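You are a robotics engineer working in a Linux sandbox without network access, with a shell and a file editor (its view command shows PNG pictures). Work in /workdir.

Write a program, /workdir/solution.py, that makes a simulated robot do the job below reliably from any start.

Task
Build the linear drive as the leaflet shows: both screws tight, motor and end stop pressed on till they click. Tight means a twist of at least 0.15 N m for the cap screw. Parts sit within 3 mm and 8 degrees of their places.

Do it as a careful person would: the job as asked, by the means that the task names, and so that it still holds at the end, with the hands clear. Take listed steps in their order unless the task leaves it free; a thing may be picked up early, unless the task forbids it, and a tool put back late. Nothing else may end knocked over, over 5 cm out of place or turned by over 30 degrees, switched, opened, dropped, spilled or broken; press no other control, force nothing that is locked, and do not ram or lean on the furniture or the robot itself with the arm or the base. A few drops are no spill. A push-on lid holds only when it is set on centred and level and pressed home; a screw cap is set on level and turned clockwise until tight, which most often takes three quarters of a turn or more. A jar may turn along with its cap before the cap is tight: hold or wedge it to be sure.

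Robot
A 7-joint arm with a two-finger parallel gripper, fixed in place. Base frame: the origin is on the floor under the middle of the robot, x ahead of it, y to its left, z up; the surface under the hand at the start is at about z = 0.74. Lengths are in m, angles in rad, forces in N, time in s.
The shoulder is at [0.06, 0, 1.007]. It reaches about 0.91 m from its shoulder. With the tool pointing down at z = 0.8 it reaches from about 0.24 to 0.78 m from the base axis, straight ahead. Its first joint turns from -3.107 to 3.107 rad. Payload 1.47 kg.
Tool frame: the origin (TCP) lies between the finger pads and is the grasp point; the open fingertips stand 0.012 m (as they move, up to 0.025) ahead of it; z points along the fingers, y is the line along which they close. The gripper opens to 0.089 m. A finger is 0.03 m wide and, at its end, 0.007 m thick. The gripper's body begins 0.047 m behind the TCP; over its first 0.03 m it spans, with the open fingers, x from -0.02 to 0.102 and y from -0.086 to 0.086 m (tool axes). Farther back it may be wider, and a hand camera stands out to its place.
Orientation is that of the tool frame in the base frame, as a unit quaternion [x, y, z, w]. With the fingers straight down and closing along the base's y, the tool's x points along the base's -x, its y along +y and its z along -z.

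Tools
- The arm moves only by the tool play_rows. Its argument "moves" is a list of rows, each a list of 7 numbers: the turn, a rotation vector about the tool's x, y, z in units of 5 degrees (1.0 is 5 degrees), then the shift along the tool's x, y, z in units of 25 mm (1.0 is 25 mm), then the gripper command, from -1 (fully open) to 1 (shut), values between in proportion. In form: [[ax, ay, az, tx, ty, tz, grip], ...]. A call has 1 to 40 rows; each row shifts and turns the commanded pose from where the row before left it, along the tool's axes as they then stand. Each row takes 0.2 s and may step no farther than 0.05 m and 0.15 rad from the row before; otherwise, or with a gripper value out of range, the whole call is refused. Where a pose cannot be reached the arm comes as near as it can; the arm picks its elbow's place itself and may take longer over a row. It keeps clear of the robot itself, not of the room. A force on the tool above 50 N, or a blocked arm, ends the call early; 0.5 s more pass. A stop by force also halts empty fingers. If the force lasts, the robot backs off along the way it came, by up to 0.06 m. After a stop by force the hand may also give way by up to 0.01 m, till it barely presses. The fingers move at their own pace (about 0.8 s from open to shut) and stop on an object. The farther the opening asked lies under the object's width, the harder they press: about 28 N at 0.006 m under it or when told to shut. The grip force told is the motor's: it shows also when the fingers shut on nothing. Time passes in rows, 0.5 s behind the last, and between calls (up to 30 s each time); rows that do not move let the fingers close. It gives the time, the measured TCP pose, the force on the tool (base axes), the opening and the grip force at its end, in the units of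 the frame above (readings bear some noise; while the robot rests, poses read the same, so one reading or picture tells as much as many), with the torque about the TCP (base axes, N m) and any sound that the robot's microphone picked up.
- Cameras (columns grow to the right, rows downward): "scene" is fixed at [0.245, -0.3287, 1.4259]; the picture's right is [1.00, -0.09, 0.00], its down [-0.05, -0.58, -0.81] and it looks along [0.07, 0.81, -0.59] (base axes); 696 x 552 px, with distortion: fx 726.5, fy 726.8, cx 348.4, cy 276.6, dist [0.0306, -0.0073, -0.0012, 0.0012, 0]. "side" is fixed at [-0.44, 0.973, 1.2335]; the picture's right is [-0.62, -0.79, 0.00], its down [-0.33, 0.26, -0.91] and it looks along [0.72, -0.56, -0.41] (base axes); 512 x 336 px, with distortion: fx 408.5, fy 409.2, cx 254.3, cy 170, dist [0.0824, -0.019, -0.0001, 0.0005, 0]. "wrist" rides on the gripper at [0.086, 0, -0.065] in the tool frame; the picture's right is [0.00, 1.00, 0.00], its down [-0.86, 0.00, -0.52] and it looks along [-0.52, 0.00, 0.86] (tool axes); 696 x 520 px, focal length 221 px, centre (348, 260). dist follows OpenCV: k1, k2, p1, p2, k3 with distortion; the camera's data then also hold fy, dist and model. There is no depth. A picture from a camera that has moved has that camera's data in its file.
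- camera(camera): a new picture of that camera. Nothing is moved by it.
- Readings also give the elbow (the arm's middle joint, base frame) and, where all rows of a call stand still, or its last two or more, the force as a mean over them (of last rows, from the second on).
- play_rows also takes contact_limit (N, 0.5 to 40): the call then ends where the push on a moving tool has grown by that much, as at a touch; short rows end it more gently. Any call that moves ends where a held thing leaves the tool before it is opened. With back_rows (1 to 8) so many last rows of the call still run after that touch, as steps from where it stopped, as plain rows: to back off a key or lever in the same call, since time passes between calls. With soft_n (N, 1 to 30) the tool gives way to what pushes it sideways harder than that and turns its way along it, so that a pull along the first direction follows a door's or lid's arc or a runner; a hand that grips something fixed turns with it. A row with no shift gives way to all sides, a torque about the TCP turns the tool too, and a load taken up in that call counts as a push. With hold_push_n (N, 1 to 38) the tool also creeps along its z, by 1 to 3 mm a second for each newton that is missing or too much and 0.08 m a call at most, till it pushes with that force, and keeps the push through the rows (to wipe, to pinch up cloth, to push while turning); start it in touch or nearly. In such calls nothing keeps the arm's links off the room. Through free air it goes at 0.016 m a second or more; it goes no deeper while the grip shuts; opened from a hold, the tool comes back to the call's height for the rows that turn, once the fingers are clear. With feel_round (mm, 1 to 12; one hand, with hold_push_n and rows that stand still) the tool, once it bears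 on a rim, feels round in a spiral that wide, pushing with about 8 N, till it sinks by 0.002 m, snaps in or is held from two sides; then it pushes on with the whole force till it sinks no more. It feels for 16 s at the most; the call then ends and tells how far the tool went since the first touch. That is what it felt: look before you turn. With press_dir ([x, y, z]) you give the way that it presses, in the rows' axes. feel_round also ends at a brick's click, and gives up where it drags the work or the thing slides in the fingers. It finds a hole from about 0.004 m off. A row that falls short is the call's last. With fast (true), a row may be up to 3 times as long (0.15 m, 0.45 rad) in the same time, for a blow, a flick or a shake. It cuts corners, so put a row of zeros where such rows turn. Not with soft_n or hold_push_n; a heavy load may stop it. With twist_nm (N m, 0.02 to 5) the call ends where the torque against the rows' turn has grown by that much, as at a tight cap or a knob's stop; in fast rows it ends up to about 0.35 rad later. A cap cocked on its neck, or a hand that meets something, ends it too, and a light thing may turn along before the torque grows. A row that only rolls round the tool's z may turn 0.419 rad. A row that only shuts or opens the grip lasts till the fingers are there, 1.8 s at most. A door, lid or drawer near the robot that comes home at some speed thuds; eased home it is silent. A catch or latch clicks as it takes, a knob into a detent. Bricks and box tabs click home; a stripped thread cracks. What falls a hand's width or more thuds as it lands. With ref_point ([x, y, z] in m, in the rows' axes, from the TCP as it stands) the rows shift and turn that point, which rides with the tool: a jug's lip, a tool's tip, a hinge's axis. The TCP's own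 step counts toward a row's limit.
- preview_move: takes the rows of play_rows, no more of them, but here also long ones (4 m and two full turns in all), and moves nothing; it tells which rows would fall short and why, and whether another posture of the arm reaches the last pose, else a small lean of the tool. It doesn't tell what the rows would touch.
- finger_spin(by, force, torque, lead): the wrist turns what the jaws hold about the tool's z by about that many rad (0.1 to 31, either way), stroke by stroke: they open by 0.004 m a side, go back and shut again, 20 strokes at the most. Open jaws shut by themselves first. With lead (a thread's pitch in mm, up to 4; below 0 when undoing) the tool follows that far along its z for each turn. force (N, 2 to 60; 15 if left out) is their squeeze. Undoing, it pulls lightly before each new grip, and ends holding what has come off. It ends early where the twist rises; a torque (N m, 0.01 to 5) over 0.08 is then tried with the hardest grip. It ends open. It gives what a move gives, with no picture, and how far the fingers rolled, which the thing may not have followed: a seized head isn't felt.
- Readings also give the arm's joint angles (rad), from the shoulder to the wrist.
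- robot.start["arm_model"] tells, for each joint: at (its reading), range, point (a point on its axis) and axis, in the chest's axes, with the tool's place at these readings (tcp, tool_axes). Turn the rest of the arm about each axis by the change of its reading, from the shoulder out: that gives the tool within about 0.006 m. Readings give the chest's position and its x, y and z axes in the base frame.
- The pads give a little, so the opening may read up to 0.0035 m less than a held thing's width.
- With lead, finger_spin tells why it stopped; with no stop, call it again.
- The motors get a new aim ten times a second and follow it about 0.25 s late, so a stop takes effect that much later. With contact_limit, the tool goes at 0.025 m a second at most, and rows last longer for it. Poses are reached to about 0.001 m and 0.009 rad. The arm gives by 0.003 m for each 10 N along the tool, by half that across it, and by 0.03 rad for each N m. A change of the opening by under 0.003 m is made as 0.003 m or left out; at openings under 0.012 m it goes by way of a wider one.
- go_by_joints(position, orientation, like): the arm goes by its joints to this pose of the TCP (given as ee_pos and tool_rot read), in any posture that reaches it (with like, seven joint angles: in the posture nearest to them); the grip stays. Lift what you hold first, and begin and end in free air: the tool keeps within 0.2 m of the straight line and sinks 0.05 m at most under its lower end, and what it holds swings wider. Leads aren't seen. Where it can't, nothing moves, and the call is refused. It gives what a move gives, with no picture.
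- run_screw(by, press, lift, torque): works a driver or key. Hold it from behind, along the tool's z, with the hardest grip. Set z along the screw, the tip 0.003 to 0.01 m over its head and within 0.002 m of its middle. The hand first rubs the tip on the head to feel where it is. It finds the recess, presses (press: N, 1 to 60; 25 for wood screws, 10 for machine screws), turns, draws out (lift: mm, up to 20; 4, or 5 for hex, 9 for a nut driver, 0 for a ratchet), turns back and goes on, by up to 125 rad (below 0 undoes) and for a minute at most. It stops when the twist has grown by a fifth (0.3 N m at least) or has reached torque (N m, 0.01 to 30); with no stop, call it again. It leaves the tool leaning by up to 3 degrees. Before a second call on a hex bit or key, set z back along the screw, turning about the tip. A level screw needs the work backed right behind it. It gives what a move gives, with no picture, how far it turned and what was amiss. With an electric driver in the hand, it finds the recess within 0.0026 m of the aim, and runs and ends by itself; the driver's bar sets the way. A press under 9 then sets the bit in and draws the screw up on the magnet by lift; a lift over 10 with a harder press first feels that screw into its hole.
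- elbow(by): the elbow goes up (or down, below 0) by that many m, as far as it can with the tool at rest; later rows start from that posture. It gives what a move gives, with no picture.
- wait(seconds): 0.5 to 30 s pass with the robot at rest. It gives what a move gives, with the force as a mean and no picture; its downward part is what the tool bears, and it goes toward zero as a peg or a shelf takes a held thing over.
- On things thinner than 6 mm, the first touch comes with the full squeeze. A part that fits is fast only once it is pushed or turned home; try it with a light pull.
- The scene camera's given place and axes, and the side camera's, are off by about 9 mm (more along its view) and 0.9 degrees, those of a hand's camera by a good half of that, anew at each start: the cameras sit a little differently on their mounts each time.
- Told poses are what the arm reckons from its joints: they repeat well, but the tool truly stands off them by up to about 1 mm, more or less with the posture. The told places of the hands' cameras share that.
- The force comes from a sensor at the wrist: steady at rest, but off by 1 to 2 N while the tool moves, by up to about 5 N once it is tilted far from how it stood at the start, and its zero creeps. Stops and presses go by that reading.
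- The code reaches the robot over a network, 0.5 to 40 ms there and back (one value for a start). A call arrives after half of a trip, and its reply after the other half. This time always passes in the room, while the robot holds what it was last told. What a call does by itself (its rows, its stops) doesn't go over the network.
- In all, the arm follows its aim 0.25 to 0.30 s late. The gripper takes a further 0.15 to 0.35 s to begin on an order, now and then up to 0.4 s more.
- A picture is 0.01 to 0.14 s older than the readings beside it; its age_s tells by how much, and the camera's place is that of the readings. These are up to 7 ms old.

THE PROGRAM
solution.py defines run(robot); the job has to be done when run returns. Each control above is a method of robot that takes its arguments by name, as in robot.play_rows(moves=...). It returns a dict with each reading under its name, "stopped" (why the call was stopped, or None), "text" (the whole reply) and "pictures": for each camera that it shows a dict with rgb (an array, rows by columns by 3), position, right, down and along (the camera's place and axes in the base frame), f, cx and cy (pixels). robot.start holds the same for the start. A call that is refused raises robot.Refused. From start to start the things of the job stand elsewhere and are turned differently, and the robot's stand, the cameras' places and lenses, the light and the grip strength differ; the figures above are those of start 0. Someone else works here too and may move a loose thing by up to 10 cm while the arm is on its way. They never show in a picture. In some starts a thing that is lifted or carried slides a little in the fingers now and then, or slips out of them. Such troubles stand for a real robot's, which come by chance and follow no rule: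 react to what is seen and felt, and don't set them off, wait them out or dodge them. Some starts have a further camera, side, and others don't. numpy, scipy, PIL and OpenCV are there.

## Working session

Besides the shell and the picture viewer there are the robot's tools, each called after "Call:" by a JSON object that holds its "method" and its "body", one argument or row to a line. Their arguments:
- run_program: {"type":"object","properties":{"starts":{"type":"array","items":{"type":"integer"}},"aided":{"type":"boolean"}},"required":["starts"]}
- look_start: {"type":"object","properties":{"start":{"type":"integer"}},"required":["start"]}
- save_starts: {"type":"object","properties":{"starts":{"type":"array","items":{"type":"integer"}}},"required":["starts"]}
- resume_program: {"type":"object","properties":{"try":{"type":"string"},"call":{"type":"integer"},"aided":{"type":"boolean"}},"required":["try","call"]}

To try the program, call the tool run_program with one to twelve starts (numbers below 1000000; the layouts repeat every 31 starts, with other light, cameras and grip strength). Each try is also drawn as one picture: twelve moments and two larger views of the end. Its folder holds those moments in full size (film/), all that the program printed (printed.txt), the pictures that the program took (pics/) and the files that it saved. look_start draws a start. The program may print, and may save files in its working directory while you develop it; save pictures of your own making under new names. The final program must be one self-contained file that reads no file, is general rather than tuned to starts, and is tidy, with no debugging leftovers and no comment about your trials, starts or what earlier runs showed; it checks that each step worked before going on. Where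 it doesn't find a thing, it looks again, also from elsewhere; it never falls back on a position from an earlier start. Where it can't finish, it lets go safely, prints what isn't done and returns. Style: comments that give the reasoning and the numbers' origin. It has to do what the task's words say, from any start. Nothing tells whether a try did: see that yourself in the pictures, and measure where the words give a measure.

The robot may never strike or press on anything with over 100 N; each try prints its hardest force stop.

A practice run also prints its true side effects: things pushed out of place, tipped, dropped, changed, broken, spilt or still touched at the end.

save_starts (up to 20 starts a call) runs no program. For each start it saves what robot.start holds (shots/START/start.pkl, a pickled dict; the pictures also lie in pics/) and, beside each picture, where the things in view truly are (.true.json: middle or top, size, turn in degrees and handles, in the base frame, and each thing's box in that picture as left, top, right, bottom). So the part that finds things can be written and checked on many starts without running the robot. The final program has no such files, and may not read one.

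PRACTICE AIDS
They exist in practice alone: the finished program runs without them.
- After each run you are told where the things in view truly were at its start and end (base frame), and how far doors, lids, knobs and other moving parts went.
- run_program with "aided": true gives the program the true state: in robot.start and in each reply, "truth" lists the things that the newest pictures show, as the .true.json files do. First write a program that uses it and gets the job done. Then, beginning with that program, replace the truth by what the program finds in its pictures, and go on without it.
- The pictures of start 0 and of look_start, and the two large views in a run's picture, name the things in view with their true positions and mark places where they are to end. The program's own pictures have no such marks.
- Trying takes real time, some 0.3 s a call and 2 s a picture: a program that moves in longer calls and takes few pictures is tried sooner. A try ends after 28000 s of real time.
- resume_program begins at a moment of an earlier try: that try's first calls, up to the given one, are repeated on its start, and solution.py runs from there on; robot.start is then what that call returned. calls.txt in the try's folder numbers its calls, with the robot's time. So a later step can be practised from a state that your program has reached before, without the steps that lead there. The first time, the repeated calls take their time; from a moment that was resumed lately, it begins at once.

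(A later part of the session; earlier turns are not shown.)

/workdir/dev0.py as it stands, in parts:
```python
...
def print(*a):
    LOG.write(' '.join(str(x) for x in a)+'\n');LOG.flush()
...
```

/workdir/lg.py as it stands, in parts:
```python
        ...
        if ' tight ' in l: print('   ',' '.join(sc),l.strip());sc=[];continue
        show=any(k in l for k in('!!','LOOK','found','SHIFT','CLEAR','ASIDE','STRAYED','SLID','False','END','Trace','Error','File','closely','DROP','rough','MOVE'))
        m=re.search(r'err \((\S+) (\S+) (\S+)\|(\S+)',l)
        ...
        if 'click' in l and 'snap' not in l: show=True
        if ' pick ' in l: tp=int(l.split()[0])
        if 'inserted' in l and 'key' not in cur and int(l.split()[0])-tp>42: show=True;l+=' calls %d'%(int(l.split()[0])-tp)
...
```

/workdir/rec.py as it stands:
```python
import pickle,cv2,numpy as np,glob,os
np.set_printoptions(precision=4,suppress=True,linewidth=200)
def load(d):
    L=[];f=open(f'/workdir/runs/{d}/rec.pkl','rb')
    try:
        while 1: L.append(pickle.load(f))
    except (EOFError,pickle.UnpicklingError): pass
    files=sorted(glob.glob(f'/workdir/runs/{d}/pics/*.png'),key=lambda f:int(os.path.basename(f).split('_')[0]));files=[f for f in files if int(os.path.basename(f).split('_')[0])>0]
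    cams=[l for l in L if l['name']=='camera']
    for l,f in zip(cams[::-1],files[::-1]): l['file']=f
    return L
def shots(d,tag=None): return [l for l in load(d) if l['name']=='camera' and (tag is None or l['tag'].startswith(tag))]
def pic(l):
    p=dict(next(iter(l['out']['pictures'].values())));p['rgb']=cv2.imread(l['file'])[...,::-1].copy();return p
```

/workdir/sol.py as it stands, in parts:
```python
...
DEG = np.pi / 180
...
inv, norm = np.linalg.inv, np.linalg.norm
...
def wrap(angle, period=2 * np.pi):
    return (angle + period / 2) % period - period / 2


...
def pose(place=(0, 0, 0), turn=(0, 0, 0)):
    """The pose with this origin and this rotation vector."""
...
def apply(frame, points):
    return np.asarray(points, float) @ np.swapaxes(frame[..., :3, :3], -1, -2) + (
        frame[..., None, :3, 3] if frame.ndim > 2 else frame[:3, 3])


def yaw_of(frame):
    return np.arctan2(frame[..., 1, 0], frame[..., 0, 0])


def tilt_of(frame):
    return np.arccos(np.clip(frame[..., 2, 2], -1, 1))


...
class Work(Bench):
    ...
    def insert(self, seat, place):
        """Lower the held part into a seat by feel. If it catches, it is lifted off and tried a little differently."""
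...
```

Call:
{"method": "run_program", "body": {
  "starts": [3,6,7,8,11,13,22,29],
  "aided": true
}}

```text
start 3: the program ran to its end; ended at 2637 s after 1331 calls; force stops 0; side effects: none; picture: runs/026_start3/film.png
truly, at the start (base frame, m): small black ball bearing middle [0.425, 0.203, 0.745], turned -124.0 degrees; white gear wheel middle [0.121, 0.593, 0.751], turned 140.0 degrees; brass pinion middle [0.239, 0.476, 0.752], turned 145.0 degrees; short threaded spindle middle [0.566, 0.339, 0.835], turned -45.0 degrees; blue housing cover middle [0.331, 0.612, 0.748], turned 142.0 degrees; large orange ball bearing middle [0.171, 0.434, 0.746], turned 8.0 degrees; red buffer ring middle [0.126, 0.377, 0.745], turned 35.0 degrees; bronze half nut middle [0.318, 0.287, 0.753], turned -129.0 degrees; bronze half nut middle [0.289, 0.387, 0.753], turned 108.0 degrees; green nut carriage middle [0.242, 0.335, 0.757], turned -127.0 degrees; cap screw middle [0.329, 0.164, 0.75], turned 169.0 degrees; cap screw middle [0.452, 0.051, 0.75], turned -74.0 degrees; yellow end stop middle [0.416, 0.291, 0.749], turned 150.0 degrees; black motor middle [0.449, 0.131, 0.778], turned -40.0 degrees; tee handled hex key middle [0.566, 0.205, 0.798], turned -45.0 degrees; gear housing middle [0.41, 0.41, 0.77], turned -45.0 degrees
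truly, at the end (base frame, m): small black ball bearing middle [0.396, 0.425, 0.756], turned -125.0 degrees; white gear wheel middle [0.396, 0.425, 0.773], turned 80.0 degrees; brass pinion middle [0.433, 0.387, 0.774], turned 102.0 degrees; short threaded spindle middle [0.395, 0.424, 0.842], turned -41.0 degrees; blue housing cover middle [0.41, 0.411, 0.795], turned -45.0 degrees; large orange ball bearing middle [0.395, 0.425, 0.802], turned -37.0 degrees; red buffer ring middle [0.395, 0.425, 0.813], turned -25.0 degrees; bronze half nut middle [0.389, 0.42, 0.831], turned -145.0 degrees; bronze half nut middle [0.402, 0.428, 0.831], turned 34.0 degrees; green nut carriage middle [0.242, 0.335, 0.757], turned -127.0 degrees; cap screw middle [0.344, 0.425, 0.789], turned -112.0 degrees; cap screw middle [0.477, 0.395, 0.789], turned -24.0 degrees; yellow end stop middle [0.416, 0.291, 0.749], turned 150.0 degrees; black motor middle [0.449, 0.131, 0.778], turned -40.0 degrees; gear housing middle [0.41, 0.41, 0.77], turned -45.0 degrees
Trying again: a screw is not tight.
Trying again: the key won't go home.
Trying again: the key won't go home.
Trying again: the arm finds no way.
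Trying again: the fingers did not close on the half nut.
Stopped: the half nut is nowhere to be seen. Not done: the half nuts, the carriage, the motor, the end stop.

start 6: the program ran to its end; ended at 1609 s after 553 calls; force stops 0; side effects: none; picture: runs/026_start6/film.png
truly, at the start (base frame, m): small black ball bearing middle [0.66, 0.055, 0.745], turned 94.0 degrees; white gear wheel middle [0.368, 0.334, 0.751], turned -16.0 degrees; brass pinion middle [0.371, 0.124, 0.752], turned -115.0 degrees; short threaded spindle middle [0.59, -0.16, 0.835], turned -90.0 degrees; blue housing cover middle [0.636, 0.248, 0.748], turned 174.0 degrees; large orange ball bearing middle [0.29, 0.152, 0.746], turned -169.0 degrees; red buffer ring middle [0.653, -0.028, 0.745], turned 14.0 degrees; bronze half nut middle [0.489, 0.172, 0.753], turned 177.0 degrees; bronze half nut middle [0.389, -0.087, 0.753], turned -14.0 degrees; green nut carriage middle [0.33, -0.201, 0.757], turned 126.0 degrees; cap screw middle [0.68, -0.33, 0.75], turned -89.0 degrees; cap screw middle [0.537, -0.157, 0.75], turned 8.0 degrees; yellow end stop middle [0.666, -0.154, 0.749], turned -32.0 degrees; black motor middle [0.664, 0.122, 0.778], turned -178.0 degrees; tee handled hex key middle [0.495, -0.255, 0.798], turned -90.0 degrees; gear housing middle [0.53, 0.0, 0.77], turned -90.0 degrees
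truly, at the end (base frame, m): small black ball bearing middle [0.53, 0.02, 0.756], turned 124.0 degrees; white gear wheel middle [0.53, 0.02, 0.773], turned -102.0 degrees; brass pinion middle [0.53, -0.032, 0.774], turned -156.0 degrees; short threaded spindle middle [0.53, 0.021, 0.841], turned -41.0 degrees; blue housing cover middle [0.53, 0.0, 0.795], turned -90.0 degrees; large orange ball bearing middle [0.29, 0.152, 0.746], turned -169.0 degrees; red buffer ring middle [0.653, -0.028, 0.745], turned 14.0 degrees; bronze half nut middle [0.489, 0.172, 0.753], turned 177.0 degrees; bronze half nut middle [0.389, -0.087, 0.753], turned -14.0 degrees; green nut carriage middle [0.33, -0.201, 0.757], turned 126.0 degrees; cap screw middle [0.493, 0.057, 0.789], turned -83.0 degrees; cap screw middle [0.567, -0.058, 0.789], turned -52.0 degrees; yellow end stop middle [0.666, -0.154, 0.749], turned -32.0 degrees; black motor middle [0.664, 0.122, 0.778], turned -178.0 degrees; tee handled hex key middle [0.494, -0.255, 0.798], turned 90.0 degrees; gear housing middle [0.53, 0.0, 0.77], turned -90.0 degrees
Trying again: a screw is not tight.

  File "solution.py", line 1426, in shift
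    leans = [0] + [30] * (thing.name in SQUAT and tilt > 45 * DEG) + [90] * (tilt > 115 * DEG)
                                                                     ~~~~~^~~~~~~~~~~~~~~~~~~~
TypeError: can't multiply sequence by non-int of type 'numpy.bool'

start 7: the program ran to its end; ended at 362 s after 273 calls; force stops 0; side effects: none; picture: runs/026_start7/film.png
truly, at the start (base frame, m): small black ball bearing middle [0.317, 0.638, 0.745], turned -17.0 degrees; white gear wheel middle [-0.034, 0.713, 0.751], turned -97.0 degrees; brass pinion middle [0.285, 0.348, 0.752], turned 150.0 degrees; short threaded spindle middle [0.46, 0.445, 0.835], turned -45.0 degrees; blue housing cover middle [0.161, 0.746, 0.748], turned -39.0 degrees; large orange ball bearing middle [0.123, 0.461, 0.746], turned 112.0 degrees; red buffer ring middle [0.171, 0.56, 0.745], turned -43.0 degrees; bronze half nut middle [0.257, 0.403, 0.753], turned 1.0 degrees; bronze half nut middle [0.047, 0.463, 0.753], turned 136.0 degrees; green nut carriage middle [0.301, 0.268, 0.757], turned 118.0 degrees; cap screw middle [0.212, 0.378, 0.75], turned -176.0 degrees; cap screw middle [0.409, 0.467, 0.745], turned 170.0 degrees; yellow end stop middle [0.405, 0.196, 0.749], turned -76.0 degrees; black motor middle [0.57, 0.495, 0.778], turned -78.0 degrees; tee handled hex key middle [0.46, 0.311, 0.798], turned -45.0 degrees; gear housing middle [0.304, 0.516, 0.77], turned -45.0 degrees
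truly, at the end (base frame, m): small black ball bearing middle [0.29, 0.53, 0.756], turned -47.0 degrees; white gear wheel middle [0.289, 0.53, 0.773], turned -103.0 degrees; brass pinion middle [0.327, 0.493, 0.774], turned 140.0 degrees; short threaded spindle middle [0.29, 0.531, 0.842], turned -43.0 degrees; blue housing cover middle [0.161, 0.746, 0.748], turned -39.0 degrees; large orange ball bearing middle [0.123, 0.461, 0.746], turned 112.0 degrees; red buffer ring middle [0.171, 0.56, 0.745], turned -43.0 degrees; bronze half nut middle [0.257, 0.403, 0.753], turned 1.0 degrees; bronze half nut middle [0.047, 0.463, 0.753], turned 136.0 degrees; green nut carriage middle [0.301, 0.268, 0.757], turned 118.0 degrees; cap screw middle [0.212, 0.378, 0.75], turned -176.0 degrees; cap screw middle [0.409, 0.467, 0.745], turned 170.0 degrees; yellow end stop middle [0.405, 0.196, 0.749], turned -76.0 degrees; black motor middle [0.57, 0.495, 0.778], turned -78.0 degrees; gear housing middle [0.304, 0.516, 0.77], turned -45.0 degrees; tee handled hex key middle [0.46, 0.311, 0.798], turned -45.0 degrees

  File "solution.py", line 1426, in shift
    leans = [0] + [30] * (thing.name in SQUAT and tilt > 45 * DEG) + [90] * (tilt > 115 * DEG)
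                                                                     ~~~~~^~~~~~~~~~~~~~~~~~~~
TypeError: can't multiply sequence by non-int of type 'numpy.bool'

start 8: the program ran to its end; ended at 1064 s after 468 calls; force stops 0; side effects: none; picture: runs/026_start8/film.png
truly, at the start (base frame, m): small black ball bearing middle [0.157, 0.512, 0.745], turned -108.0 degrees; white gear wheel middle [0.067, 0.581, 0.751], turned 103.0 degrees; brass pinion middle [0.363, 0.289, 0.752], turned -47.0 degrees; short threaded spindle middle [0.53, 0.375, 0.835], turned -45.0 degrees; blue housing cover middle [0.275, 0.637, 0.748], turned 107.0 degrees; large orange ball bearing middle [0.129, 0.43, 0.746], turned 76.0 degrees; red buffer ring middle [0.4, 0.169, 0.745], turned 9.0 degrees; bronze half nut middle [0.271, 0.389, 0.753], turned -22.0 degrees; bronze half nut middle [0.488, 0.318, 0.753], turned -97.0 degrees; green nut carriage middle [0.268, 0.312, 0.757], turned 55.0 degrees; cap screw middle [0.453, 0.12, 0.75], turned -44.0 degrees; cap screw middle [0.677, 0.178, 0.75], turned 137.0 degrees; yellow end stop middle [0.474, 0.038, 0.749], turned 154.0 degrees; black motor middle [0.443, 0.361, 0.778], turned 107.0 degrees; gear housing middle [0.375, 0.445, 0.77], turned -45.0 degrees; tee handled hex key middle [0.53, 0.24, 0.798], turned -45.0 degrees
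truly, at the end (base frame, m): small black ball bearing middle [0.36, 0.459, 0.756], turned -139.0 degrees; white gear wheel middle [0.36, 0.459, 0.773], turned 47.0 degrees; brass pinion middle [0.398, 0.422, 0.774], turned -57.0 degrees; short threaded spindle middle [0.36, 0.459, 0.841], turned -9.0 degrees; blue housing cover middle [0.374, 0.445, 0.795], turned -45.0 degrees; large orange ball bearing middle [0.129, 0.43, 0.746], turned 76.0 degrees; red buffer ring middle [0.4, 0.169, 0.745], turned 9.0 degrees; bronze half nut middle [0.271, 0.389, 0.753], turned -22.0 degrees; bronze half nut middle [0.488, 0.318, 0.753], turned -97.0 degrees; green nut carriage middle [0.268, 0.312, 0.757], turned 55.0 degrees; cap screw middle [0.308, 0.459, 0.789], turned 16.0 degrees; cap screw middle [0.442, 0.43, 0.789], turned 173.0 degrees; yellow end stop middle [0.474, 0.038, 0.749], turned 154.0 degrees; black motor middle [0.443, 0.361, 0.778], turned 107.0 degrees; tee handled hex key middle [0.529, 0.242, 0.798], turned -45.0 degrees; gear housing middle [0.375, 0.445, 0.77], turned -45.0 degrees

  File "solution.py", line 1426, in shift
    leans = [0] + [30] * (thing.name in SQUAT and tilt > 45 * DEG) + [90] * (tilt > 115 * DEG)
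                                                                     ~~~~~^~~~~~~~~~~~~~~~~~~~
TypeError: can't multiply sequence by non-int of type 'numpy.bool'

start 11: the program ran to its end; ended at 485 s after 341 calls; force stops 0; side effects: none; picture: runs/026_start11/film.png
truly, at the start (base frame, m): small black ball bearing middle [0.287, 0.407, 0.745], turned -151.0 degrees; white gear wheel middle [0.187, 0.503, 0.751], turned 51.0 degrees; brass pinion middle [0.378, 0.399, 0.752], turned -90.0 degrees; short threaded spindle middle [0.601, 0.445, 0.835], turned -45.0 degrees; blue housing cover middle [0.239, 0.616, 0.748], turned 144.0 degrees; large orange ball bearing middle [0.078, 0.617, 0.746], turned -179.0 degrees; red buffer ring middle [0.497, 0.196, 0.745], turned -125.0 degrees; bronze half nut middle [0.44, 0.379, 0.753], turned -30.0 degrees; bronze half nut middle [0.532, 0.264, 0.753], turned -133.0 degrees; green nut carriage middle [0.419, 0.252, 0.757], turned 29.0 degrees; cap screw middle [0.598, 0.544, 0.75], turned -73.0 degrees; cap screw middle [0.67, 0.329, 0.746], turned -14.0 degrees; yellow end stop middle [0.65, 0.587, 0.749], turned 94.0 degrees; black motor middle [0.572, 0.143, 0.778], turned 7.0 degrees; gear housing middle [0.445, 0.516, 0.77], turned -45.0 degrees; tee handled hex key middle [0.601, 0.311, 0.798], turned -45.0 degrees
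truly, at the end (base frame, m): small black ball bearing middle [0.432, 0.531, 0.756], turned 164.0 degrees; white gear wheel middle [0.431, 0.531, 0.773], turned 66.0 degrees; brass pinion middle [0.469, 0.493, 0.774], turned -127.0 degrees; short threaded spindle middle [0.432, 0.53, 0.841], turned -55.0 degrees; blue housing cover middle [0.445, 0.516, 0.795], turned -45.0 degrees; large orange ball bearing middle [0.078, 0.617, 0.746], turned -179.0 degrees; red buffer ring middle [0.497, 0.196, 0.745], turned -125.0 degrees; bronze half nut middle [0.44, 0.379, 0.753], turned -30.0 degrees; bronze half nut middle [0.532, 0.264, 0.753], turned -133.0 degrees; green nut carriage middle [0.419, 0.252, 0.757], turned 29.0 degrees; cap screw middle [0.513, 0.501, 0.797], turned -14.0 degrees; cap screw middle [0.67, 0.329, 0.746], turned -14.0 degrees; yellow end stop middle [0.65, 0.587, 0.749], turned 94.0 degrees; black motor middle [0.572, 0.143, 0.778], turned 7.0 degrees; gear housing middle [0.445, 0.516, 0.77], turned -45.0 degrees; tee handled hex key middle [0.601, 0.311, 0.798], turned -45.0 degrees

  File "solution.py", line 1426, in shift
    leans = [0] + [30] * (thing.name in SQUAT and tilt > 45 * DEG) + [90] * (tilt > 115 * DEG)
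                                                                     ~~~~~^~~~~~~~~~~~~~~~~~~~
TypeError: can't multiply sequence by non-int of type 'numpy.bool'

start 13: the program ran to its end; ended at 1047 s after 499 calls; force stops 0; side effects: none; picture: runs/026_start13/film.png
truly, at the start (base frame, m): small black ball bearing middle [0.256, 0.337, 0.745], turned 15.0 degrees; white gear wheel middle [0.11, 0.597, 0.751], turned 133.0 degrees; brass pinion middle [0.036, 0.548, 0.752], turned -22.0 degrees; short threaded spindle middle [0.495, 0.481, 0.835], turned -45.0 degrees; blue housing cover middle [0.149, 0.74, 0.748], turned -63.0 degrees; large orange ball bearing middle [0.177, 0.457, 0.746], turned 138.0 degrees; red buffer ring middle [0.281, 0.44, 0.745], turned -88.0 degrees; bronze half nut middle [0.148, 0.499, 0.753], turned 149.0 degrees; bronze half nut middle [0.438, 0.668, 0.753], turned 50.0 degrees; green nut carriage middle [0.599, 0.362, 0.757], turned 32.0 degrees; cap screw middle [0.206, 0.358, 0.75], turned 2.0 degrees; cap screw middle [0.311, 0.388, 0.75], turned 50.0 degrees; yellow end stop middle [0.355, 0.395, 0.749], turned 51.0 degrees; black motor middle [0.449, 0.602, 0.778], turned 28.0 degrees; gear housing middle [0.339, 0.552, 0.77], turned -45.0 degrees; tee handled hex key middle [0.495, 0.346, 0.798], turned -45.0 degrees
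truly, at the end (base frame, m): small black ball bearing middle [0.325, 0.566, 0.756], turned 76.0 degrees; white gear wheel middle [0.325, 0.566, 0.773], turned 127.0 degrees; brass pinion middle [0.363, 0.528, 0.774], turned -71.0 degrees; short threaded spindle middle [0.325, 0.566, 0.841], turned -56.0 degrees; blue housing cover middle [0.339, 0.551, 0.795], turned -45.0 degrees; large orange ball bearing middle [0.325, 0.566, 0.802], turned 110.0 degrees; red buffer ring middle [0.324, 0.566, 0.813], turned -87.0 degrees; bronze half nut middle [0.335, 0.574, 0.831], turned 44.0 degrees; bronze half nut middle [0.438, 0.668, 0.753], turned 50.0 degrees; green nut carriage middle [0.599, 0.362, 0.757], turned 32.0 degrees; cap screw middle [0.273, 0.565, 0.789], turned 14.0 degrees; cap screw middle [0.406, 0.536, 0.789], turned 56.0 degrees; yellow end stop middle [0.355, 0.395, 0.749], turned 51.0 degrees; black motor middle [0.449, 0.602, 0.778], turned 28.0 degrees; gear housing middle [0.339, 0.551, 0.77], turned -45.0 degrees; tee handled hex key middle [0.495, 0.346, 0.798], turned -46.0 degrees

  File "solution.py", line 1426, in shift
    leans = [0] + [30] * (thing.name in SQUAT and tilt > 45 * DEG) + [90] * (tilt > 115 * DEG)
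                                                                     ~~~~~^~~~~~~~~~~~~~~~~~~~
TypeError: can't multiply sequence by non-int of type 'numpy.bool'

start 22: the program ran to its end; ended at 360 s after 263 calls; force stops 0; side effects: none; picture: runs/026_start22/film.png
truly, at the start (base frame, m): small black ball bearing middle [0.495, 0.134, 0.745], turned -89.0 degrees; white gear wheel middle [0.418, 0.525, 0.751], turned 111.0 degrees; brass pinion middle [0.647, 0.189, 0.752], turned 0.0 degrees; short threaded spindle middle [0.59, 0.14, 0.835], turned -90.0 degrees; blue housing cover middle [0.597, 0.624, 0.748], turned 173.0 degrees; large orange ball bearing middle [0.36, 0.376, 0.746], turned -73.0 degrees; red buffer ring middle [0.398, 0.161, 0.745], turned 127.0 degrees; bronze half nut middle [0.649, 0.38, 0.753], turned -94.0 degrees; bronze half nut middle [0.305, 0.456, 0.753], turned -112.0 degrees; green nut carriage middle [0.473, -0.098, 0.757], turned -173.0 degrees; cap screw middle [0.562, -0.02, 0.75], turned -19.0 degrees; cap screw middle [0.421, -0.002, 0.757], turned 88.0 degrees; yellow end stop middle [0.742, 0.133, 0.749], turned -6.0 degrees; black motor middle [0.731, 0.195, 0.778], turned 146.0 degrees; gear housing middle [0.53, 0.3, 0.77], turned -90.0 degrees
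truly, at the end (base frame, m): small black ball bearing middle [0.53, 0.32, 0.756], turned -88.0 degrees; white gear wheel middle [0.53, 0.32, 0.773], turned 71.0 degrees; brass pinion middle [0.53, 0.267, 0.774], turned 10.0 degrees; short threaded spindle middle [0.53, 0.32, 0.841], turned -49.0 degrees; blue housing cover middle [0.597, 0.624, 0.748], turned 173.0 degrees; large orange ball bearing middle [0.36, 0.376, 0.746], turned -73.0 degrees; red buffer ring middle [0.398, 0.161, 0.745], turned 127.0 degrees; bronze half nut middle [0.649, 0.38, 0.753], turned -94.0 degrees; bronze half nut middle [0.305, 0.456, 0.753], turned -112.0 degrees; green nut carriage middle [0.473, -0.098, 0.757], turned -173.0 degrees; cap screw middle [0.562, -0.02, 0.75], turned -19.0 degrees; cap screw middle [0.421, -0.002, 0.757], turned 88.0 degrees; yellow end stop middle [0.742, 0.133, 0.749], turned -6.0 degrees; black motor middle [0.731, 0.195, 0.778], turned 146.0 degrees; gear housing middle [0.53, 0.3, 0.77], turned -90.0 degrees; tee handled hex key middle [0.495, 0.045, 0.798], turned -90.0 degrees

  File "solution.py", line 1426, in shift
    leans = [0] + [30] * (thing.name in SQUAT and tilt > 45 * DEG) + [90] * (tilt > 115 * DEG)
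                                                                     ~~~~~^~~~~~~~~~~~~~~~~~~~
TypeError: can't multiply sequence by non-int of type 'numpy.bool'

start 29: the program ran to its end; ended at 329 s after 247 calls; force stops 0; side effects: none; picture: runs/026_start29/film.png
truly, at the start (base frame, m): small black ball bearing middle [0.685, 0.238, 0.745], turned -39.0 degrees; white gear wheel middle [0.448, 0.354, 0.751], turned -41.0 degrees; brass pinion middle [0.352, 0.083, 0.752], turned -31.0 degrees; short threaded spindle middle [0.59, -0.01, 0.835], turned -90.0 degrees; blue housing cover middle [0.642, 0.484, 0.748], turned 82.0 degrees; large orange ball bearing middle [0.412, 0.482, 0.746], turned -143.0 degrees; red buffer ring middle [0.593, 0.313, 0.745], turned 35.0 degrees; bronze half nut middle [0.542, 0.007, 0.753], turned 43.0 degrees; bronze half nut middle [0.755, 0.036, 0.753], turned 12.0 degrees; green nut carriage middle [0.659, 0.048, 0.757], turned 65.0 degrees; cap screw middle [0.742, -0.138, 0.75], turned 135.0 degrees; cap screw middle [0.379, -0.165, 0.75], turned -123.0 degrees; yellow end stop middle [0.714, 0.118, 0.749], turned 109.0 degrees; black motor middle [0.455, 0.042, 0.778], turned -81.0 degrees; tee handled hex key middle [0.495, -0.105, 0.798], turned -90.0 degrees; gear housing middle [0.53, 0.15, 0.77], turned -90.0 degrees
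truly, at the end (base frame, m): small black ball bearing middle [0.53, 0.17, 0.756], turned 6.0 degrees; white gear wheel middle [0.531, 0.17, 0.773], turned -83.0 degrees; brass pinion middle [0.53, 0.117, 0.774], turned -67.0 degrees; short threaded spindle middle [0.53, 0.171, 0.842], turned -83.0 degrees; blue housing cover middle [0.642, 0.484, 0.748], turned 82.0 degrees; large orange ball bearing middle [0.412, 0.482, 0.746], turned -143.0 degrees; red buffer ring middle [0.593, 0.313, 0.745], turned 35.0 degrees; bronze half nut middle [0.542, 0.007, 0.753], turned 43.0 degrees; bronze half nut middle [0.755, 0.036, 0.753], turned 12.0 degrees; green nut carriage middle [0.659, 0.048, 0.757], turned 65.0 degrees; cap screw middle [0.742, -0.138, 0.75], turned 135.0 degrees; cap screw middle [0.379, -0.165, 0.75], turned -123.0 degrees; yellow end stop middle [0.714, 0.118, 0.749], turned 109.0 degrees; black motor middle [0.455, 0.042, 0.778], turned -81.0 degrees; gear housing middle [0.53, 0.15, 0.77], turned -90.0 degrees; tee handled hex key middle [0.495, -0.105, 0.798], turned -90.0 degrees

  File "solution.py", line 1426, in shift
    leans = [0] + [30] * (thing.name in SQUAT and tilt > 45 * DEG) + [90] * (tilt > 115 * DEG)
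                                                                     ~~~~~^~~~~~~~~~~~~~~~~~~~
TypeError: can't multiply sequence by non-int of type 'numpy.bool'
```

```bash
cd /workdir; python lg.py 026
```

```text
== 026_start3
   rough housing in its nest [(0.57, [0.436, 0.389, 0.767]), (0.53, [0.622, 0.488, 0.767]), (0.52, [0.646, 0.524, 0.767])]
   rough housing in its nest [(1.02, [0.412, 0.415, 0.767]), (0.51, [0.408, 0.468, 0.767])]
194 262s INSTALL spindle
    212 286s hold err (0.2 2.6 0.1|0 tilt 0/0)
    -9.8 n0.0 -5.1 T9.4 373 735s tight (-1.0 1.6 -2.5|0 tilt 0/0)
326 442s INSTALL key
    378 740s hold err (1.2 1.2 -0.3|-1 tilt 1/1) SLID [ 0.0033  0.     -1.25  ] -0.0
    385 814s hold err (-0.7 -2.1 -0.4|-1 tilt 1/0)
    392 886s hold err (1.1 2.4 0.2|-1 tilt 2/1)
    399 956s hold err (0.8 2.5 0.3|-0 tilt 2/1)
    411 1068s hold err (0.4 -2.7 -0.4|-0 tilt 3/1)
    415 1137s hold err (-2.5 -2.3 0.3|0 tilt 2/1)
    422 1206s hold err (-2.9 -1.9 0.4|-0 tilt 2/1)
    429 1276s hold err (-3.4 -0.3 -0.5|-0 tilt 2/1)
    435 1350s hold err (-2.8 2.9 -0.1|-0 tilt 2/1)
    442 1421s hold err (-2.9 2.4 -0.4|-0 tilt 3/1)
   !! 442 1421s tighten Trouble('a screw is not tight')
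  PUT ASIDE key
    448 1431s hold err (-2.7 3.4 -0.3|-0 tilt 0/1)
    456 1438s hold err (-2.7 3.2 -0.5|-0 tilt 0/1)
    462 1444s hold err (-2.5 3.0 -0.4|-0 tilt 0/1)
    469 1450s hold err (-2.5 2.6 -0.3|-0 tilt 0/1)
    476 1456s hold err (-2.2 3.4 -0.5|0 tilt 0/2)
    482 1462s hold err (-2.9 2.7 -0.3|0 tilt 0/2)
    489 1468s hold err (-2.3 2.6 -0.3|0 tilt 0/2)
    494 1473s hold err (-2.7 2.7 -0.5|0 tilt 0/1)
    500 1478s hold err (-2.6 3.4 -0.5|0 tilt 0/1)
    507 1485s hold err (-2.8 3.3 -0.4|0 tilt 0/2)
    514 1491s hold err (-2.1 3.2 -0.4|0 tilt 0/1)
    521 1498s hold err (-2.5 2.9 -0.4|-0 tilt 0/1)
    528 1504s hold err (-2.6 2.9 -0.4|0 tilt 0/1)
    535 1510s hold err (-2.2 2.9 -0.3|-0 tilt 1/1)
   !! 536 1511s insert Trouble("the key won't go home")
  PUT ASIDE key
    541 1515s hold err (-2.5 3.1 -0.4|0 tilt 0/1)
    547 1520s hold err (-2.6 3.2 -0.3|-0 tilt 0/1)
    551 1524s hold err (-2.2 2.6 -0.6|0 tilt 0/1)
    558 1530s hold err (-2.8 3.1 -0.4|0 tilt 0/1)
    562 1534s hold err (-2.2 3.7 -0.4|0 tilt 0/1)
    567 1538s hold err (-3.1 2.7 -0.4|-0 tilt 0/1)
    574 1545s hold err (-2.4 2.3 -0.5|0 tilt 0/1)
    581 1551s hold err (-2.8 3.0 -0.5|0 tilt 0/2)
    588 1558s hold err (-2.2 2.9 -0.5|-0 tilt 0/2)
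    592 1561s hold err (-2.1 3.2 -0.4|-0 tilt 0/2)
    599 1568s hold err (-2.8 2.7 -0.2|-0 tilt 0/1)
    603 1571s hold err (-2.0 2.9 -1.2|-1 tilt 1/1)
    610 1577s hold err (-2.4 3.5 -0.5|-0 tilt 0/1)
    617 1584s hold err (-3.1 2.8 -0.4|-1 tilt 0/2)
   !! 618 1585s insert Trouble("the key won't go home")
  PUT ASIDE key
    623 1588s hold err (-2.6 2.5 -0.6|0 tilt 0/1)
    630 1595s hold err (-3.0 2.8 -0.4|0 tilt 0/1)
    634 1598s hold err (-2.1 3.0 -0.4|-0 tilt 0/1)
    641 1605s hold err (-2.4 3.6 -0.4|-0 tilt 0/1)
    648 1611s hold err (-2.5 3.4 -0.5|-0 tilt 0/1)
    655 1617s hold err (-2.8 3.7 -0.4|0 tilt 0/1)
    662 1624s hold err (-2.1 3.1 -0.4|0 tilt 0/1)
    666 1627s hold err (-2.9 2.8 -0.1|0 tilt 0/1)
    670 1631s hold err (-2.9 3.0 -0.4|0 tilt 0/1)
    677 1637s hold err (-3.0 2.9 -0.5|0 tilt 0/2)
    684 1644s hold err (-2.9 2.5 -0.4|0 tilt 0/1)
   691 1656s LOOK AGAIN key [0.5635 0.2076 0.7975] lastfit 0.76 320 (-3.5 3.6 -0.5|-0 tilt 1/0)
   closely key 1.33 [0.5639 0.2017 0.7967]
   706 1673s found key [0.5639 0.2017 0.7967] (-3.1 -2.3 -1.3|1 tilt 5/0)
    729 1716s hold err (-1.3 2.3 -1.6|-0 tilt 1/1)
    -1.9 n0.0 n0.0 -11.2 -11.1 n0.0 n0.0 n0.0 n0.0 n0.0 T0.1 735 1785s tight (-0.1 0.8 0.5|0 tilt 0/0)
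   758 1821s LOOK AGAIN key [0.5654 0.2055 0.7976] lastfit 0.70 128 (1.4 0.5 -0.4|0 tilt 0/3)
   closely key 1.34 [0.5641 0.2056 0.7976]
   773 1838s found key [0.5641 0.2056 0.7976] (0.1 0.6 -0.4|-1 tilt 3/3)
    inspect False 0.34 seat (1.4 0.4 -0.4|0 tilt 0/3)
874 2001s INSTALL half nut
   !! 891 2025s travel Trouble('the arm finds no way')
  PUT ASIDE half nut
   907 2044s LOOK AGAIN half nut [0.1978 0.4819 0.7532] lastfit 0.44 70 (-1.2 0.9 0.2|1 tilt 0/0)
   closely half nut 1.84 [0.1983 0.4817 0.753 ]
   919 2056s found half nut [0.1983 0.4817 0.753 ] (-0.7 0.7 0.0|-0 tilt 0/0)Traceback (most recent call last):
  File "/workdir/lg.py", line 13, in <module>
    if ' pick ' in l and float(l.split('cost')[1])>2.5: show=True
                               ~~~~~~~~~~~~~~~^^^
IndexError: list index out of range
```

```bash
cd /workdir; sed -i "s/if ' pick ' in l and float/if ' cost ' in l and float/; s/if ' pick ' in l: tp/if ' cost ' in l: tp/; s/'rough',//" lg.py; python lg.py 026 | awk '/== 026_start3/{f=1} /874 2001s/{f=0} !f' | cut -c1-150 | grep -v File
```

```text
874 2001s INSTALL half nut
   !! 891 2025s travel Trouble('the arm finds no way')
  PUT ASIDE half nut
   907 2044s LOOK AGAIN half nut [0.1978 0.4819 0.7532] lastfit 0.44 70 (-1.2 0.9 0.2|1 tilt 0/0)
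   closely half nut 1.84 [0.1983 0.4817 0.753 ]
   919 2056s found half nut [0.1983 0.4817 0.753 ] (-0.7 0.7 0.0|-0 tilt 0/0)
951 2109s INSTALL half nut
   !! 964 2124s pick Trouble('the fingers did not close on the half nut')
   964 2124s LOOK AGAIN half nut [0.3186 0.2868 0.753 ] lastfit 0.91 116 (0.6 -0.2 0.0|2 tilt 0/0)
   closely half nut 0.01 [0.3089 0.2863 0.7589]
   closely half nut 1.72 [0.3353 0.2331 0.753 ]
   995 2159s found half nut [0.3353 0.2331 0.753 ] (-0.7 0.1 0.0|0 tilt 0/0)
  995 2159s pick half nut [0.3353 0.2331 0.753 ] w 29 lean -30 cost 3.6
   1028 2211s LOOK AGAIN half nut [0.3897 0.419  0.831 ] lastfit 0.70 228 (-0.3 0.0 0.0|4 tilt 0/0)
   closely half nut 1.16 [0.3896 0.4197 0.831 ]
   1046 2232s found half nut [0.3896 0.4197 0.831 ] (-0.4 0.7 0.0|0 tilt 0/0)
   1057 2263s LOOK AGAIN half nut [0.3897 0.4198 0.831 ] lastfit 0.83 107 (-1.3 -0.2 0.0|11 tilt 0/0)
   closely half nut 0.90 [0.3837 0.422  0.8339]
   closely half nut 0.79 [0.3945 0.4175 0.8512]
   closely half nut 0.72 [0.3849 0.421  0.8351]
   closely half nut 1.00 [0.3954 0.4193 0.8428]
   closely half nut 1.00 [0.4033 0.4205 0.8432]
   closely half nut 0.00 [0.3957 0.425  0.8489]
   closely half nut 0.76 [0.4136 0.4223 0.8438]
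   closely half nut 0.75 [0.3896 0.4379 0.844 ]
   closely half nut 0.61 [0.381  0.4171 0.8298]
   closely half nut 1.01 [0.3883 0.4183 0.8316]
   !! 1329 2635s look_again Stuck('the half nut is nowhere to be seen')
END 1330 2637.4 cpu 293 MB 313
== 026_start6
   !! 60 65s travel Trouble('the arm finds no way')
197 257s INSTALL spindle
   229 302s LOOK AGAIN spindle [0.5306 0.0193 0.842 ] lastfit 0.67 208 (0.6 0.3 1.0|0 tilt 0/1)
   closely spindle 1.08 [0.5299 0.0187 0.8406]
   242 316s found spindle [0.5299 0.0187 0.8406] (-0.1 -0.3 -0.4|0 tilt 0/1)
    -9.1 -6.0 -1.9 -4.0 T1.2 406 825s tight (-0.3 1.1 -0.5|0 tilt 0/0)
355 485s INSTALL key
   !! 474 1523s tighten Trouble('a screw is not tight')
  PUT ASIDE key
    503 1555s hold err (-0.5 -2.2 -1.8|-0 tilt 0/3)
    524 1574s hold err (-0.9 -2.3 -1.7|0 tilt 0/2)
   534 1589s LOOK AGAIN key [ 0.4935 -0.2568  0.7964] lastfit 0.70 287 (-0.5 -1.8 -1.6|0 tilt 1/2)
   closely key 1.25 [ 0.4882 -0.2494  0.7938]
   552 1609s found key [ 0.4882 -0.2494  0.7938] (-5.8 5.6 -4.2|-1 tilt 9/2)
  SHIFT key
Traceback (most recent call last):
TypeError: can't multiply sequence by non-int of type 'numpy.bool'
END 552 1608.7 cpu 137 MB 293
== 026_start7
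   closely screw 1.48 [0.4087 0.4665 0.7463]
   closely screw 1.48 [0.2114 0.3777 0.7505]
273 362s INSTALL cover
  SHIFT cover
Traceback (most recent call last):
TypeError: can't multiply sequence by non-int of type 'numpy.bool'
END 273 362.4 cpu 114 MB 297
== 026_start8
   closely screw 1.68 [0.4534 0.1204 0.7505]
201 276s INSTALL spindle
    221 300s hold err (-0.3 2.1 0.3|0 tilt 0/0)
    -6.5 -3.9 n7.6 T5.8 384 707s tight (-1.4 0.7 -1.5|0 tilt 0/0)
342 459s INSTALL key
    410 908s hold err (0.3 -2.1 -1.4|0 tilt 2/0)
    417 982s hold err (-2.1 -1.5 -1.2|-0 tilt 2/1)
    -6.7 -10.9 -11.1 n0.0 T0.3 423 1007s tight (-0.3 1.3 -0.5|0 tilt 0/0)
   450 1045s LOOK AGAIN key [0.5286 0.2424 0.7976] lastfit 0.82 128 (-0.4 0.4 -0.4|-0 tilt 0/4)
   closely key 1.32 [0.5254 0.2373 0.7959]
   468 1064s found key [0.5254 0.2373 0.7959] (-3.6 -4.7 -2.1|0 tilt 8/4)
    inspect False 0.10 seat (0.3 -1.2 -0.4|0 tilt 0/4)
  SHIFT key
Traceback (most recent call last):
TypeError: can't multiply sequence by non-int of type 'numpy.bool'
END 468 1064.3 cpu 117 MB 297
== 026_start11
   closely half nut 1.56 [0.5321 0.2644 0.753 ]
   closely screw 1.51 [0.6697 0.3291 0.7464]
231 318s INSTALL spindle
   261 356s LOOK AGAIN spindle [0.4325 0.5302 0.842 ] lastfit 0.64 210 (0.5 1.2 -0.0|0 tilt 0/1)
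   closely spindle 1.11 [0.4319 0.5283 0.8413]
   274 371s found spindle [0.4319 0.5283 0.8413] (-0.1 -0.7 -0.7|0 tilt 0/1)
341 485s INSTALL screw
  SHIFT screw
Traceback (most recent call last):
TypeError: can't multiply sequence by non-int of type 'numpy.bool'
END 341 484.6 cpu 125 MB 304
== 026_start13
221 298s INSTALL cover
  221 298s pick cover [0.1486 0.7392 0.7477] w 45 lean 0 cost 7.0
    -11.4 -12.1 T9.0 346 635s tight (-0.1 0.8 -2.5|0 tilt 0/0)
    -11.0 -6.5 -10.2 T1.9 378 865s tight (-0.0 1.1 -0.5|0 tilt 0/0)
308 425s INSTALL key
    387 881s hold err (-0.1 0.5 -2.2|0 tilt 0/1)
434 949s INSTALL ring
    453 972s hold err (2.6 -1.6 0.2|0 tilt 0/0)
499 1046s INSTALL half nut
  SHIFT half nut
Traceback (most recent call last):
TypeError: can't multiply sequence by non-int of type 'numpy.bool'
END 499 1046.5 cpu 128 MB 296
== 026_start22
   closely half nut 1.83 [0.6499 0.3808 0.753 ]
   closely screw 1.58 [ 0.4219 -0.0026  0.7575]
263 360s INSTALL cover
  SHIFT cover
Traceback (most recent call last):
TypeError: can't multiply sequence by non-int of type 'numpy.bool'
END 263 360.1 cpu 102 MB 304
== 026_start29
   closely screw 1.53 [ 0.3796 -0.1663  0.7505]
168 231s INSTALL pinion
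  168 231s pick pinion [0.3527 0.0832 0.752 ] w 20 lean 0 cost 3.2
247 329s INSTALL cover
  SHIFT cover
Traceback (most recent call last):
TypeError: can't multiply sequence by non-int of type 'numpy.bool'
END 247 328.8 cpu 89 MB 297
```

```bash
cd /workdir; cat > t15.py <<'E'
import sys
from vz import *
for d in sys.argv[1:]:
    L=rec.load(d);print(d)
    for i,l in enumerate(L):
        if l['name']=='run_screw':
            P=lambda o:pose(o['ee_pos'],Rotation.from_quat(o['tool_rot']).as_rotvec())
            a,b=P(L[i-1]['last']),P(l['out'])
            nxt=next(m for m in L[i:] if m['name']=='camera');T=nxt['out']['truth'];c=P(nxt['last'])
            k=[t for t in T if 'key' in t['name']];s=[t for t in T if 'cap screw' in t['name']]
            s=min(s,key=lambda t:norm(np.array(t['centre'][:2])-b[:2,3])) if s else None
            kk=apply(inv(c),k[0]['centre'])*1e3 if k else np.zeros(3)
            sc=np.array(s['centre']) if s else np.zeros(3)
            tip=lambda p:(apply(p,(0,0,.114))-sc-[0,0,.0105])*1e3
            print(l['n'],'%-8s'%(l['out']['stopped'] or '-')[4:12],'%4.1f'%l['out']['turned'],'from',tip(a).round(1),'to',tip(b).round(1),'tilt %.1f dyaw %4.0f'%(180-tilt_of(b)/DEG,wrap(yaw_of(b)-yaw_of(a))/DEG),'key in hand',kk.round(1),'scr z',sc[2],'F',np.round(l['out']['ft_force']))
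E
python t15.py 026_start3 026_start6 026_start8; python - <<'E'
import sys;sys.path.insert(0,'/workdir')
import rec
L=rec.load('026_start3')
for l in [l for l in L if l['name']=='run_screw'][3:6]: print(l['out']['text'][:700]);print()
E
grep -i -n refus runs/026_start3/calls.txt runs/026_start6/calls.txt | cut -c1-400
```

```text
026_start3
351           9.8 from [-0.6  1.1  8.2] to [-2.2 -4.   4.9] tilt 1.0 dyaw -119 key in hand [-1.5 -0.4 60.3] scr z 0.794 F [ 0. -0. -1.]
358 bit has   0.0 from [0.1 2.4 6.1] to [-1.6  2.9 -5.2] tilt 1.2 dyaw   96 key in hand [-2.7  0.3 60.4] scr z 0.794 F [-0. -0. -1.]
365           5.1 from [-0.5  1.6  7.2] to [-2.9 -3.2  4.9] tilt 1.4 dyaw -123 key in hand [-2.6 -0.7 59.3] scr z 0.792 F [ 0.  0. -1.]
372 twist ha  9.4 from [0.3 2.  9.6] to [ 2.2  2.3 -4.8] tilt 2.1 dyaw   24 key in hand [-2.3  0.7 59. ] scr z 0.789 F [ 0.  0. -0.]
383           1.9 from [-0.3  2.2  4.7] to [-0.5 -4.  -0.2] tilt 1.3 dyaw -115 key in hand [-2.6 -0.8 58.9] scr z 0.796 F [ 0. -0. -1.]
390 bit has   0.0 from [0.  1.8 4.8] to [-4.4  2.9 -0.5] tilt 1.6 dyaw   31 key in hand [-3.4  0.3 59.4] scr z 0.795 F [-0. -0. -0.]
397 bit has   0.0 from [0.4 1.8 4.4] to [-4.9  2.9 -1. ] tilt 1.7 dyaw   32 key in hand [-3.4  0.6 59.5] scr z 0.795 F [-0. -1. -1.]
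404          11.2 from [0.9 2.1 7.4] to [-1.  -5.8  4.2] tilt 2.2 dyaw -116 key in hand [-2.5 -0.1 59.2] scr z 0.792 F [ 0. -0. -0.]
409          11.1 from [0.6 1.7 7.5] to [-0.4 -7.6  3.6] tilt 2.8 dyaw -101 key in hand [-3.3 -0.4 58.8] scr z 0.79 F [ 0. -0. -0.]
413 bit has   0.0 from [0.5 1.8 6.3] to [-9.8 -2.6 -0.3] tilt 2.5 dyaw -158 key in hand [-4.  -0.4 59.5] scr z 0.789 F [-0. -1.  1.]
420 bit has   0.0 from [-5.8 -2.8  8.1] to [-11.1   2.4   2.9] tilt 2.4 dyaw  -69 key in hand [-4.2  0.2 59.6] scr z 0.789 F [ 0. -0. -1.]
427 bit has   0.0 from [-7.  -0.5  7.3] to [-15.2   4.   -8.1] tilt 2.3 dyaw  -87 key in hand [-4.1 -0.3 58.7] scr z 0.789 F [ 0. -1.  0.]
433 bit has   0.0 from [0.4 0.5 6.6] to [-8.3  2.4 -0.4] tilt 2.3 dyaw  109 key in hand [-4.9 -0.1 59.1] scr z 0.789 F [-0. -0.  1.]
440 bit has   0.0 from [0.7 1.4 6.4] to [-9.8  4.7 -0.4] tilt 2.6 dyaw  112 key in hand [-4.4  0.  58.8] scr z 0.789 F [ 0. -1.  0.]
734 twist ha  0.1 from [-1.3  0.4  9.2] to [-0.3  0.6 -1.4] tilt 1.8 dyaw  -84 key in hand [-0.2 -0.1 60.1] scr z 0.789 F [ 0. -1. -0.]
026_start6
381           9.1 from [-2.6  1.9  5.9] to [-2.8  0.7  3.9] tilt 0.4 dyaw -117 key in hand [-0.1 -0.6 60. ] scr z 0.795 F [ 0. -1. -0.]
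387           6.0 from [-1.   2.   6.9] to [-2.8  0.5  4.9] tilt 0.2 dyaw -113 key in hand [-0.4 -0.2 60.1] scr z 0.793 F [ 1. -1. -0.]
394           1.9 from [-1.9  1.3  7.2] to [-2.7 -0.5 -0.1] tilt 0.2 dyaw -113 key in hand [-0.5 -0.2 59.8] scr z 0.792 F [ 0. -1. -0.]
398           4.0 from [-1.   2.1  8.3] to [-4.   0.7  5.1] tilt 0.2 dyaw -120 key in hand [-0.1  0.  60.2] scr z 0.79 F [ 1. -0.  0.]
405 twist ha  1.2 from [-0.5  1.8  8.7] to [-0.4 -0.1 -4.8] tilt 0.5 dyaw  -20 key in hand [ 0.3 -0.  59.7] scr z 0.789 F [ 1. -1.  1.]
415 bit has   1.4 from [-1.3  1.8  5.8] to [ 2.4  1.5 -0.5] tilt 0.3 dyaw   13 key in hand [ 0.5 -0.8 60.2] scr z 0.796 F [ 1. -0.  1.]
421           1.4 from [-1.5  1.9  6.3] to [-2.4 -0.   0.4] tilt 0.4 dyaw -116 key in hand [-0.2  0.3 59.2] scr z 0.795 F [ 1.  0. -0.]
425           7.7 from [-1.7  1.6  8. ] to [-4.3 -0.1  3.7] tilt 0.6 dyaw -112 key in hand [-0.6 -0.8 59.3] scr z 0.793 F [ 1.  0. -1.]
432 bit has   0.0 from [-1.6  2.1  7.4] to [-2.8  6.  -0.3] tilt 0.5 dyaw   30 key in hand [ 0.4 -0.4 59.8] scr z 0.792 F [1. 0. 0.]
439 bit has   0.0 from [-2.5  2.1  7.2] to [-5.9  1.6 -0.9] tilt 0.4 dyaw   18 key in hand [-0.2  0.4 58.7] scr z 0.792 F [1. 0. 0.]
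444           1.2 from [-1.6  1.8  8.3] to [-3.6 -1.2  0. ] tilt 1.1 dyaw -106 key in hand [-1.1 -0.  59.9] scr z 0.791 F [ 1.  0. -0.]
451 bit has   0.0 from [-0.8  1.4  8.8] to [-2.8  2.5 -0.4] tilt 0.7 dyaw   32 key in hand [-0.8 -0.5 59. ] scr z 0.79 F [1. 0. 1.]
458 bit has   0.0 from [-2.   1.7  9.9] to [-3.   3.1 -1.1] tilt 1.1 dyaw   31 key in hand [-0.8 -0.5 59.1] scr z 0.79 F [1. 0. 1.]
465 bit has   0.0 from [-0.9  2.6 10.9] to [-0.9  4.3 -0.2] tilt 1.0 dyaw   22 key in hand [-0.9 -0.2 58.9] scr z 0.789 F [1. 0. 0.]
472 bit has   0.0 from [-1.8  1.9 10.4] to [-1.8  3.2 -0.3] tilt 1.3 dyaw   26 key in hand [-0.8  0.1 59.3] scr z 0.789 F [ 1.  0. -0.]
026_start8
367           6.5 from [-0.9 -0.4  6.9] to [-2.6 -1.8  4.3] tilt 0.3 dyaw -175 key in hand [-0.7 -0.7 59.4] scr z 0.795 F [ 0. -0. -0.]
372           3.9 from [-1.6  0.9  7.1] to [-1.7 -1.3  0.9] tilt 0.5 dyaw -174 key in hand [-1.3 -0.4 59.9] scr z 0.793 F [ 0. -0. -0.]
377 bit has   7.6 from [-1.4  0.4  8.1] to [-1.1 -2.5  0.3] tilt 1.0 dyaw -173 key in hand [-1.3 -0.7 59.6] scr z 0.791 F [ 0. -0. -0.]
383 twist ha  5.8 from [-1.6  0.6  8.8] to [ 0.5 -1.  -5.1] tilt 0.7 dyaw -142 key in hand [-1.2 -0.1 58.6] scr z 0.789 F [1. 0. 1.]
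394           6.7 from [-0.5  1.1  6.8] to [-0.  -2.9  3.9] tilt 1.1 dyaw -171 key in hand [-0.8 -0.2 59.3] scr z 0.795 F [ 0.  0. -0.]
401          10.9 from [-0.8  1.4  7.4] to [-1.  -4.   4.7] tilt 1.5 dyaw -166 key in hand [-1.2 -0.4 59.1] scr z 0.792 F [ 1.  0. -1.]
408          11.1 from [-0.4  1.6  7.9] to [-1.4 -5.8  3.5] tilt 1.9 dyaw -169 key in hand [-2.   0.2 58.7] scr z 0.79 F [-0. -0. -0.]
415 bit has   0.0 from [-0.1  1.3  4.8] to [-5.  -3.4 -1.4] tilt 1.9 dyaw  131 key in hand [-2.5 -0.1 58.8] scr z 0.79 F [-0.  0.  0.]
422 twist ha  0.3 from [-0.8  0.7  6.9] to [ 3.7  1.5 -5.4] tilt 2.4 dyaw  -77 key in hand [-2.2 -0.1 58.8] scr z 0.789 F [0. 0. 0.]
time_s: 732.8
ee_pos: [0.4755, 0.3955, 0.9086]
tool_rot: [0.943, 0.334, 0.018, -0.002]
ft_force: [0.3, 0.4, -0.2]
ft_torque: [0.04, 0.01, 0.01]
gripper_width: 0.018
finger_force: 28.0
joint angles: [0.555, 0.382, 0.241, 1.733, -0.119, 1.005, 0.159]
elbow: [0.186, 0.093, 1.2599]
chest position: [-0.0001, -0.0001, 1.0069]
chest axes: [[1.0, 0.0, 0.0], [0.0, 1.0, 0.0], [0.0, 0.0, 1.0]]
turned: 9.442
stopped: the twist has grown

time_s: 812.7
ee_pos: [0.3418, 0.4226, 0.9203]
tool_rot: [0.724, -0.689, 0.01, 0.006]
ft_force: [0.1, -0.2, -0.8]
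ft_torque: [0.02, 0.01, 0.0]
gripper_width: 0.018
finger_force: 28.1
joint angles: [0.923, 0.183, 0.07, 1.951, -0.035, 1.023, 2.532]
elbow: [0.1199, 0.0858, 1.286]
chest position: [-0.0001, -0.0001, 1.0069]
chest axes: [[1.0, 0.0, 0.0], [0.0, 1.0, 0.0], [0.0, 0.0, 1.0]]
turned: 1.937

time_s: 884.8
ee_pos: [0.3367, 0.4243, 0.919]
tool_rot: [0.871, 0.491, 0.013, -0.006]
ft_force: [-0.1, -0.5, -0.5]
mean force: [-0.17, -0.53, 2.63]
ft_torque: [0.08, -0.02, 0.0]
gripper_width: 0.018
finger_force: 27.9
joint angles: [0.651, 0.159, 0.358, 2.009, -0.07, 0.956, 0.017]
elbow: [0.1241, 0.0718, 1.2891]
chest position: [-0.0001, -0.0001, 1.0069]
chest axes: [[1.0, 0.0, 0.0], [0.0, 1.0, 0.0], [0.0, 0.0, 1.0]]
turned: 0.0
stopped: the bit has found no recess
```

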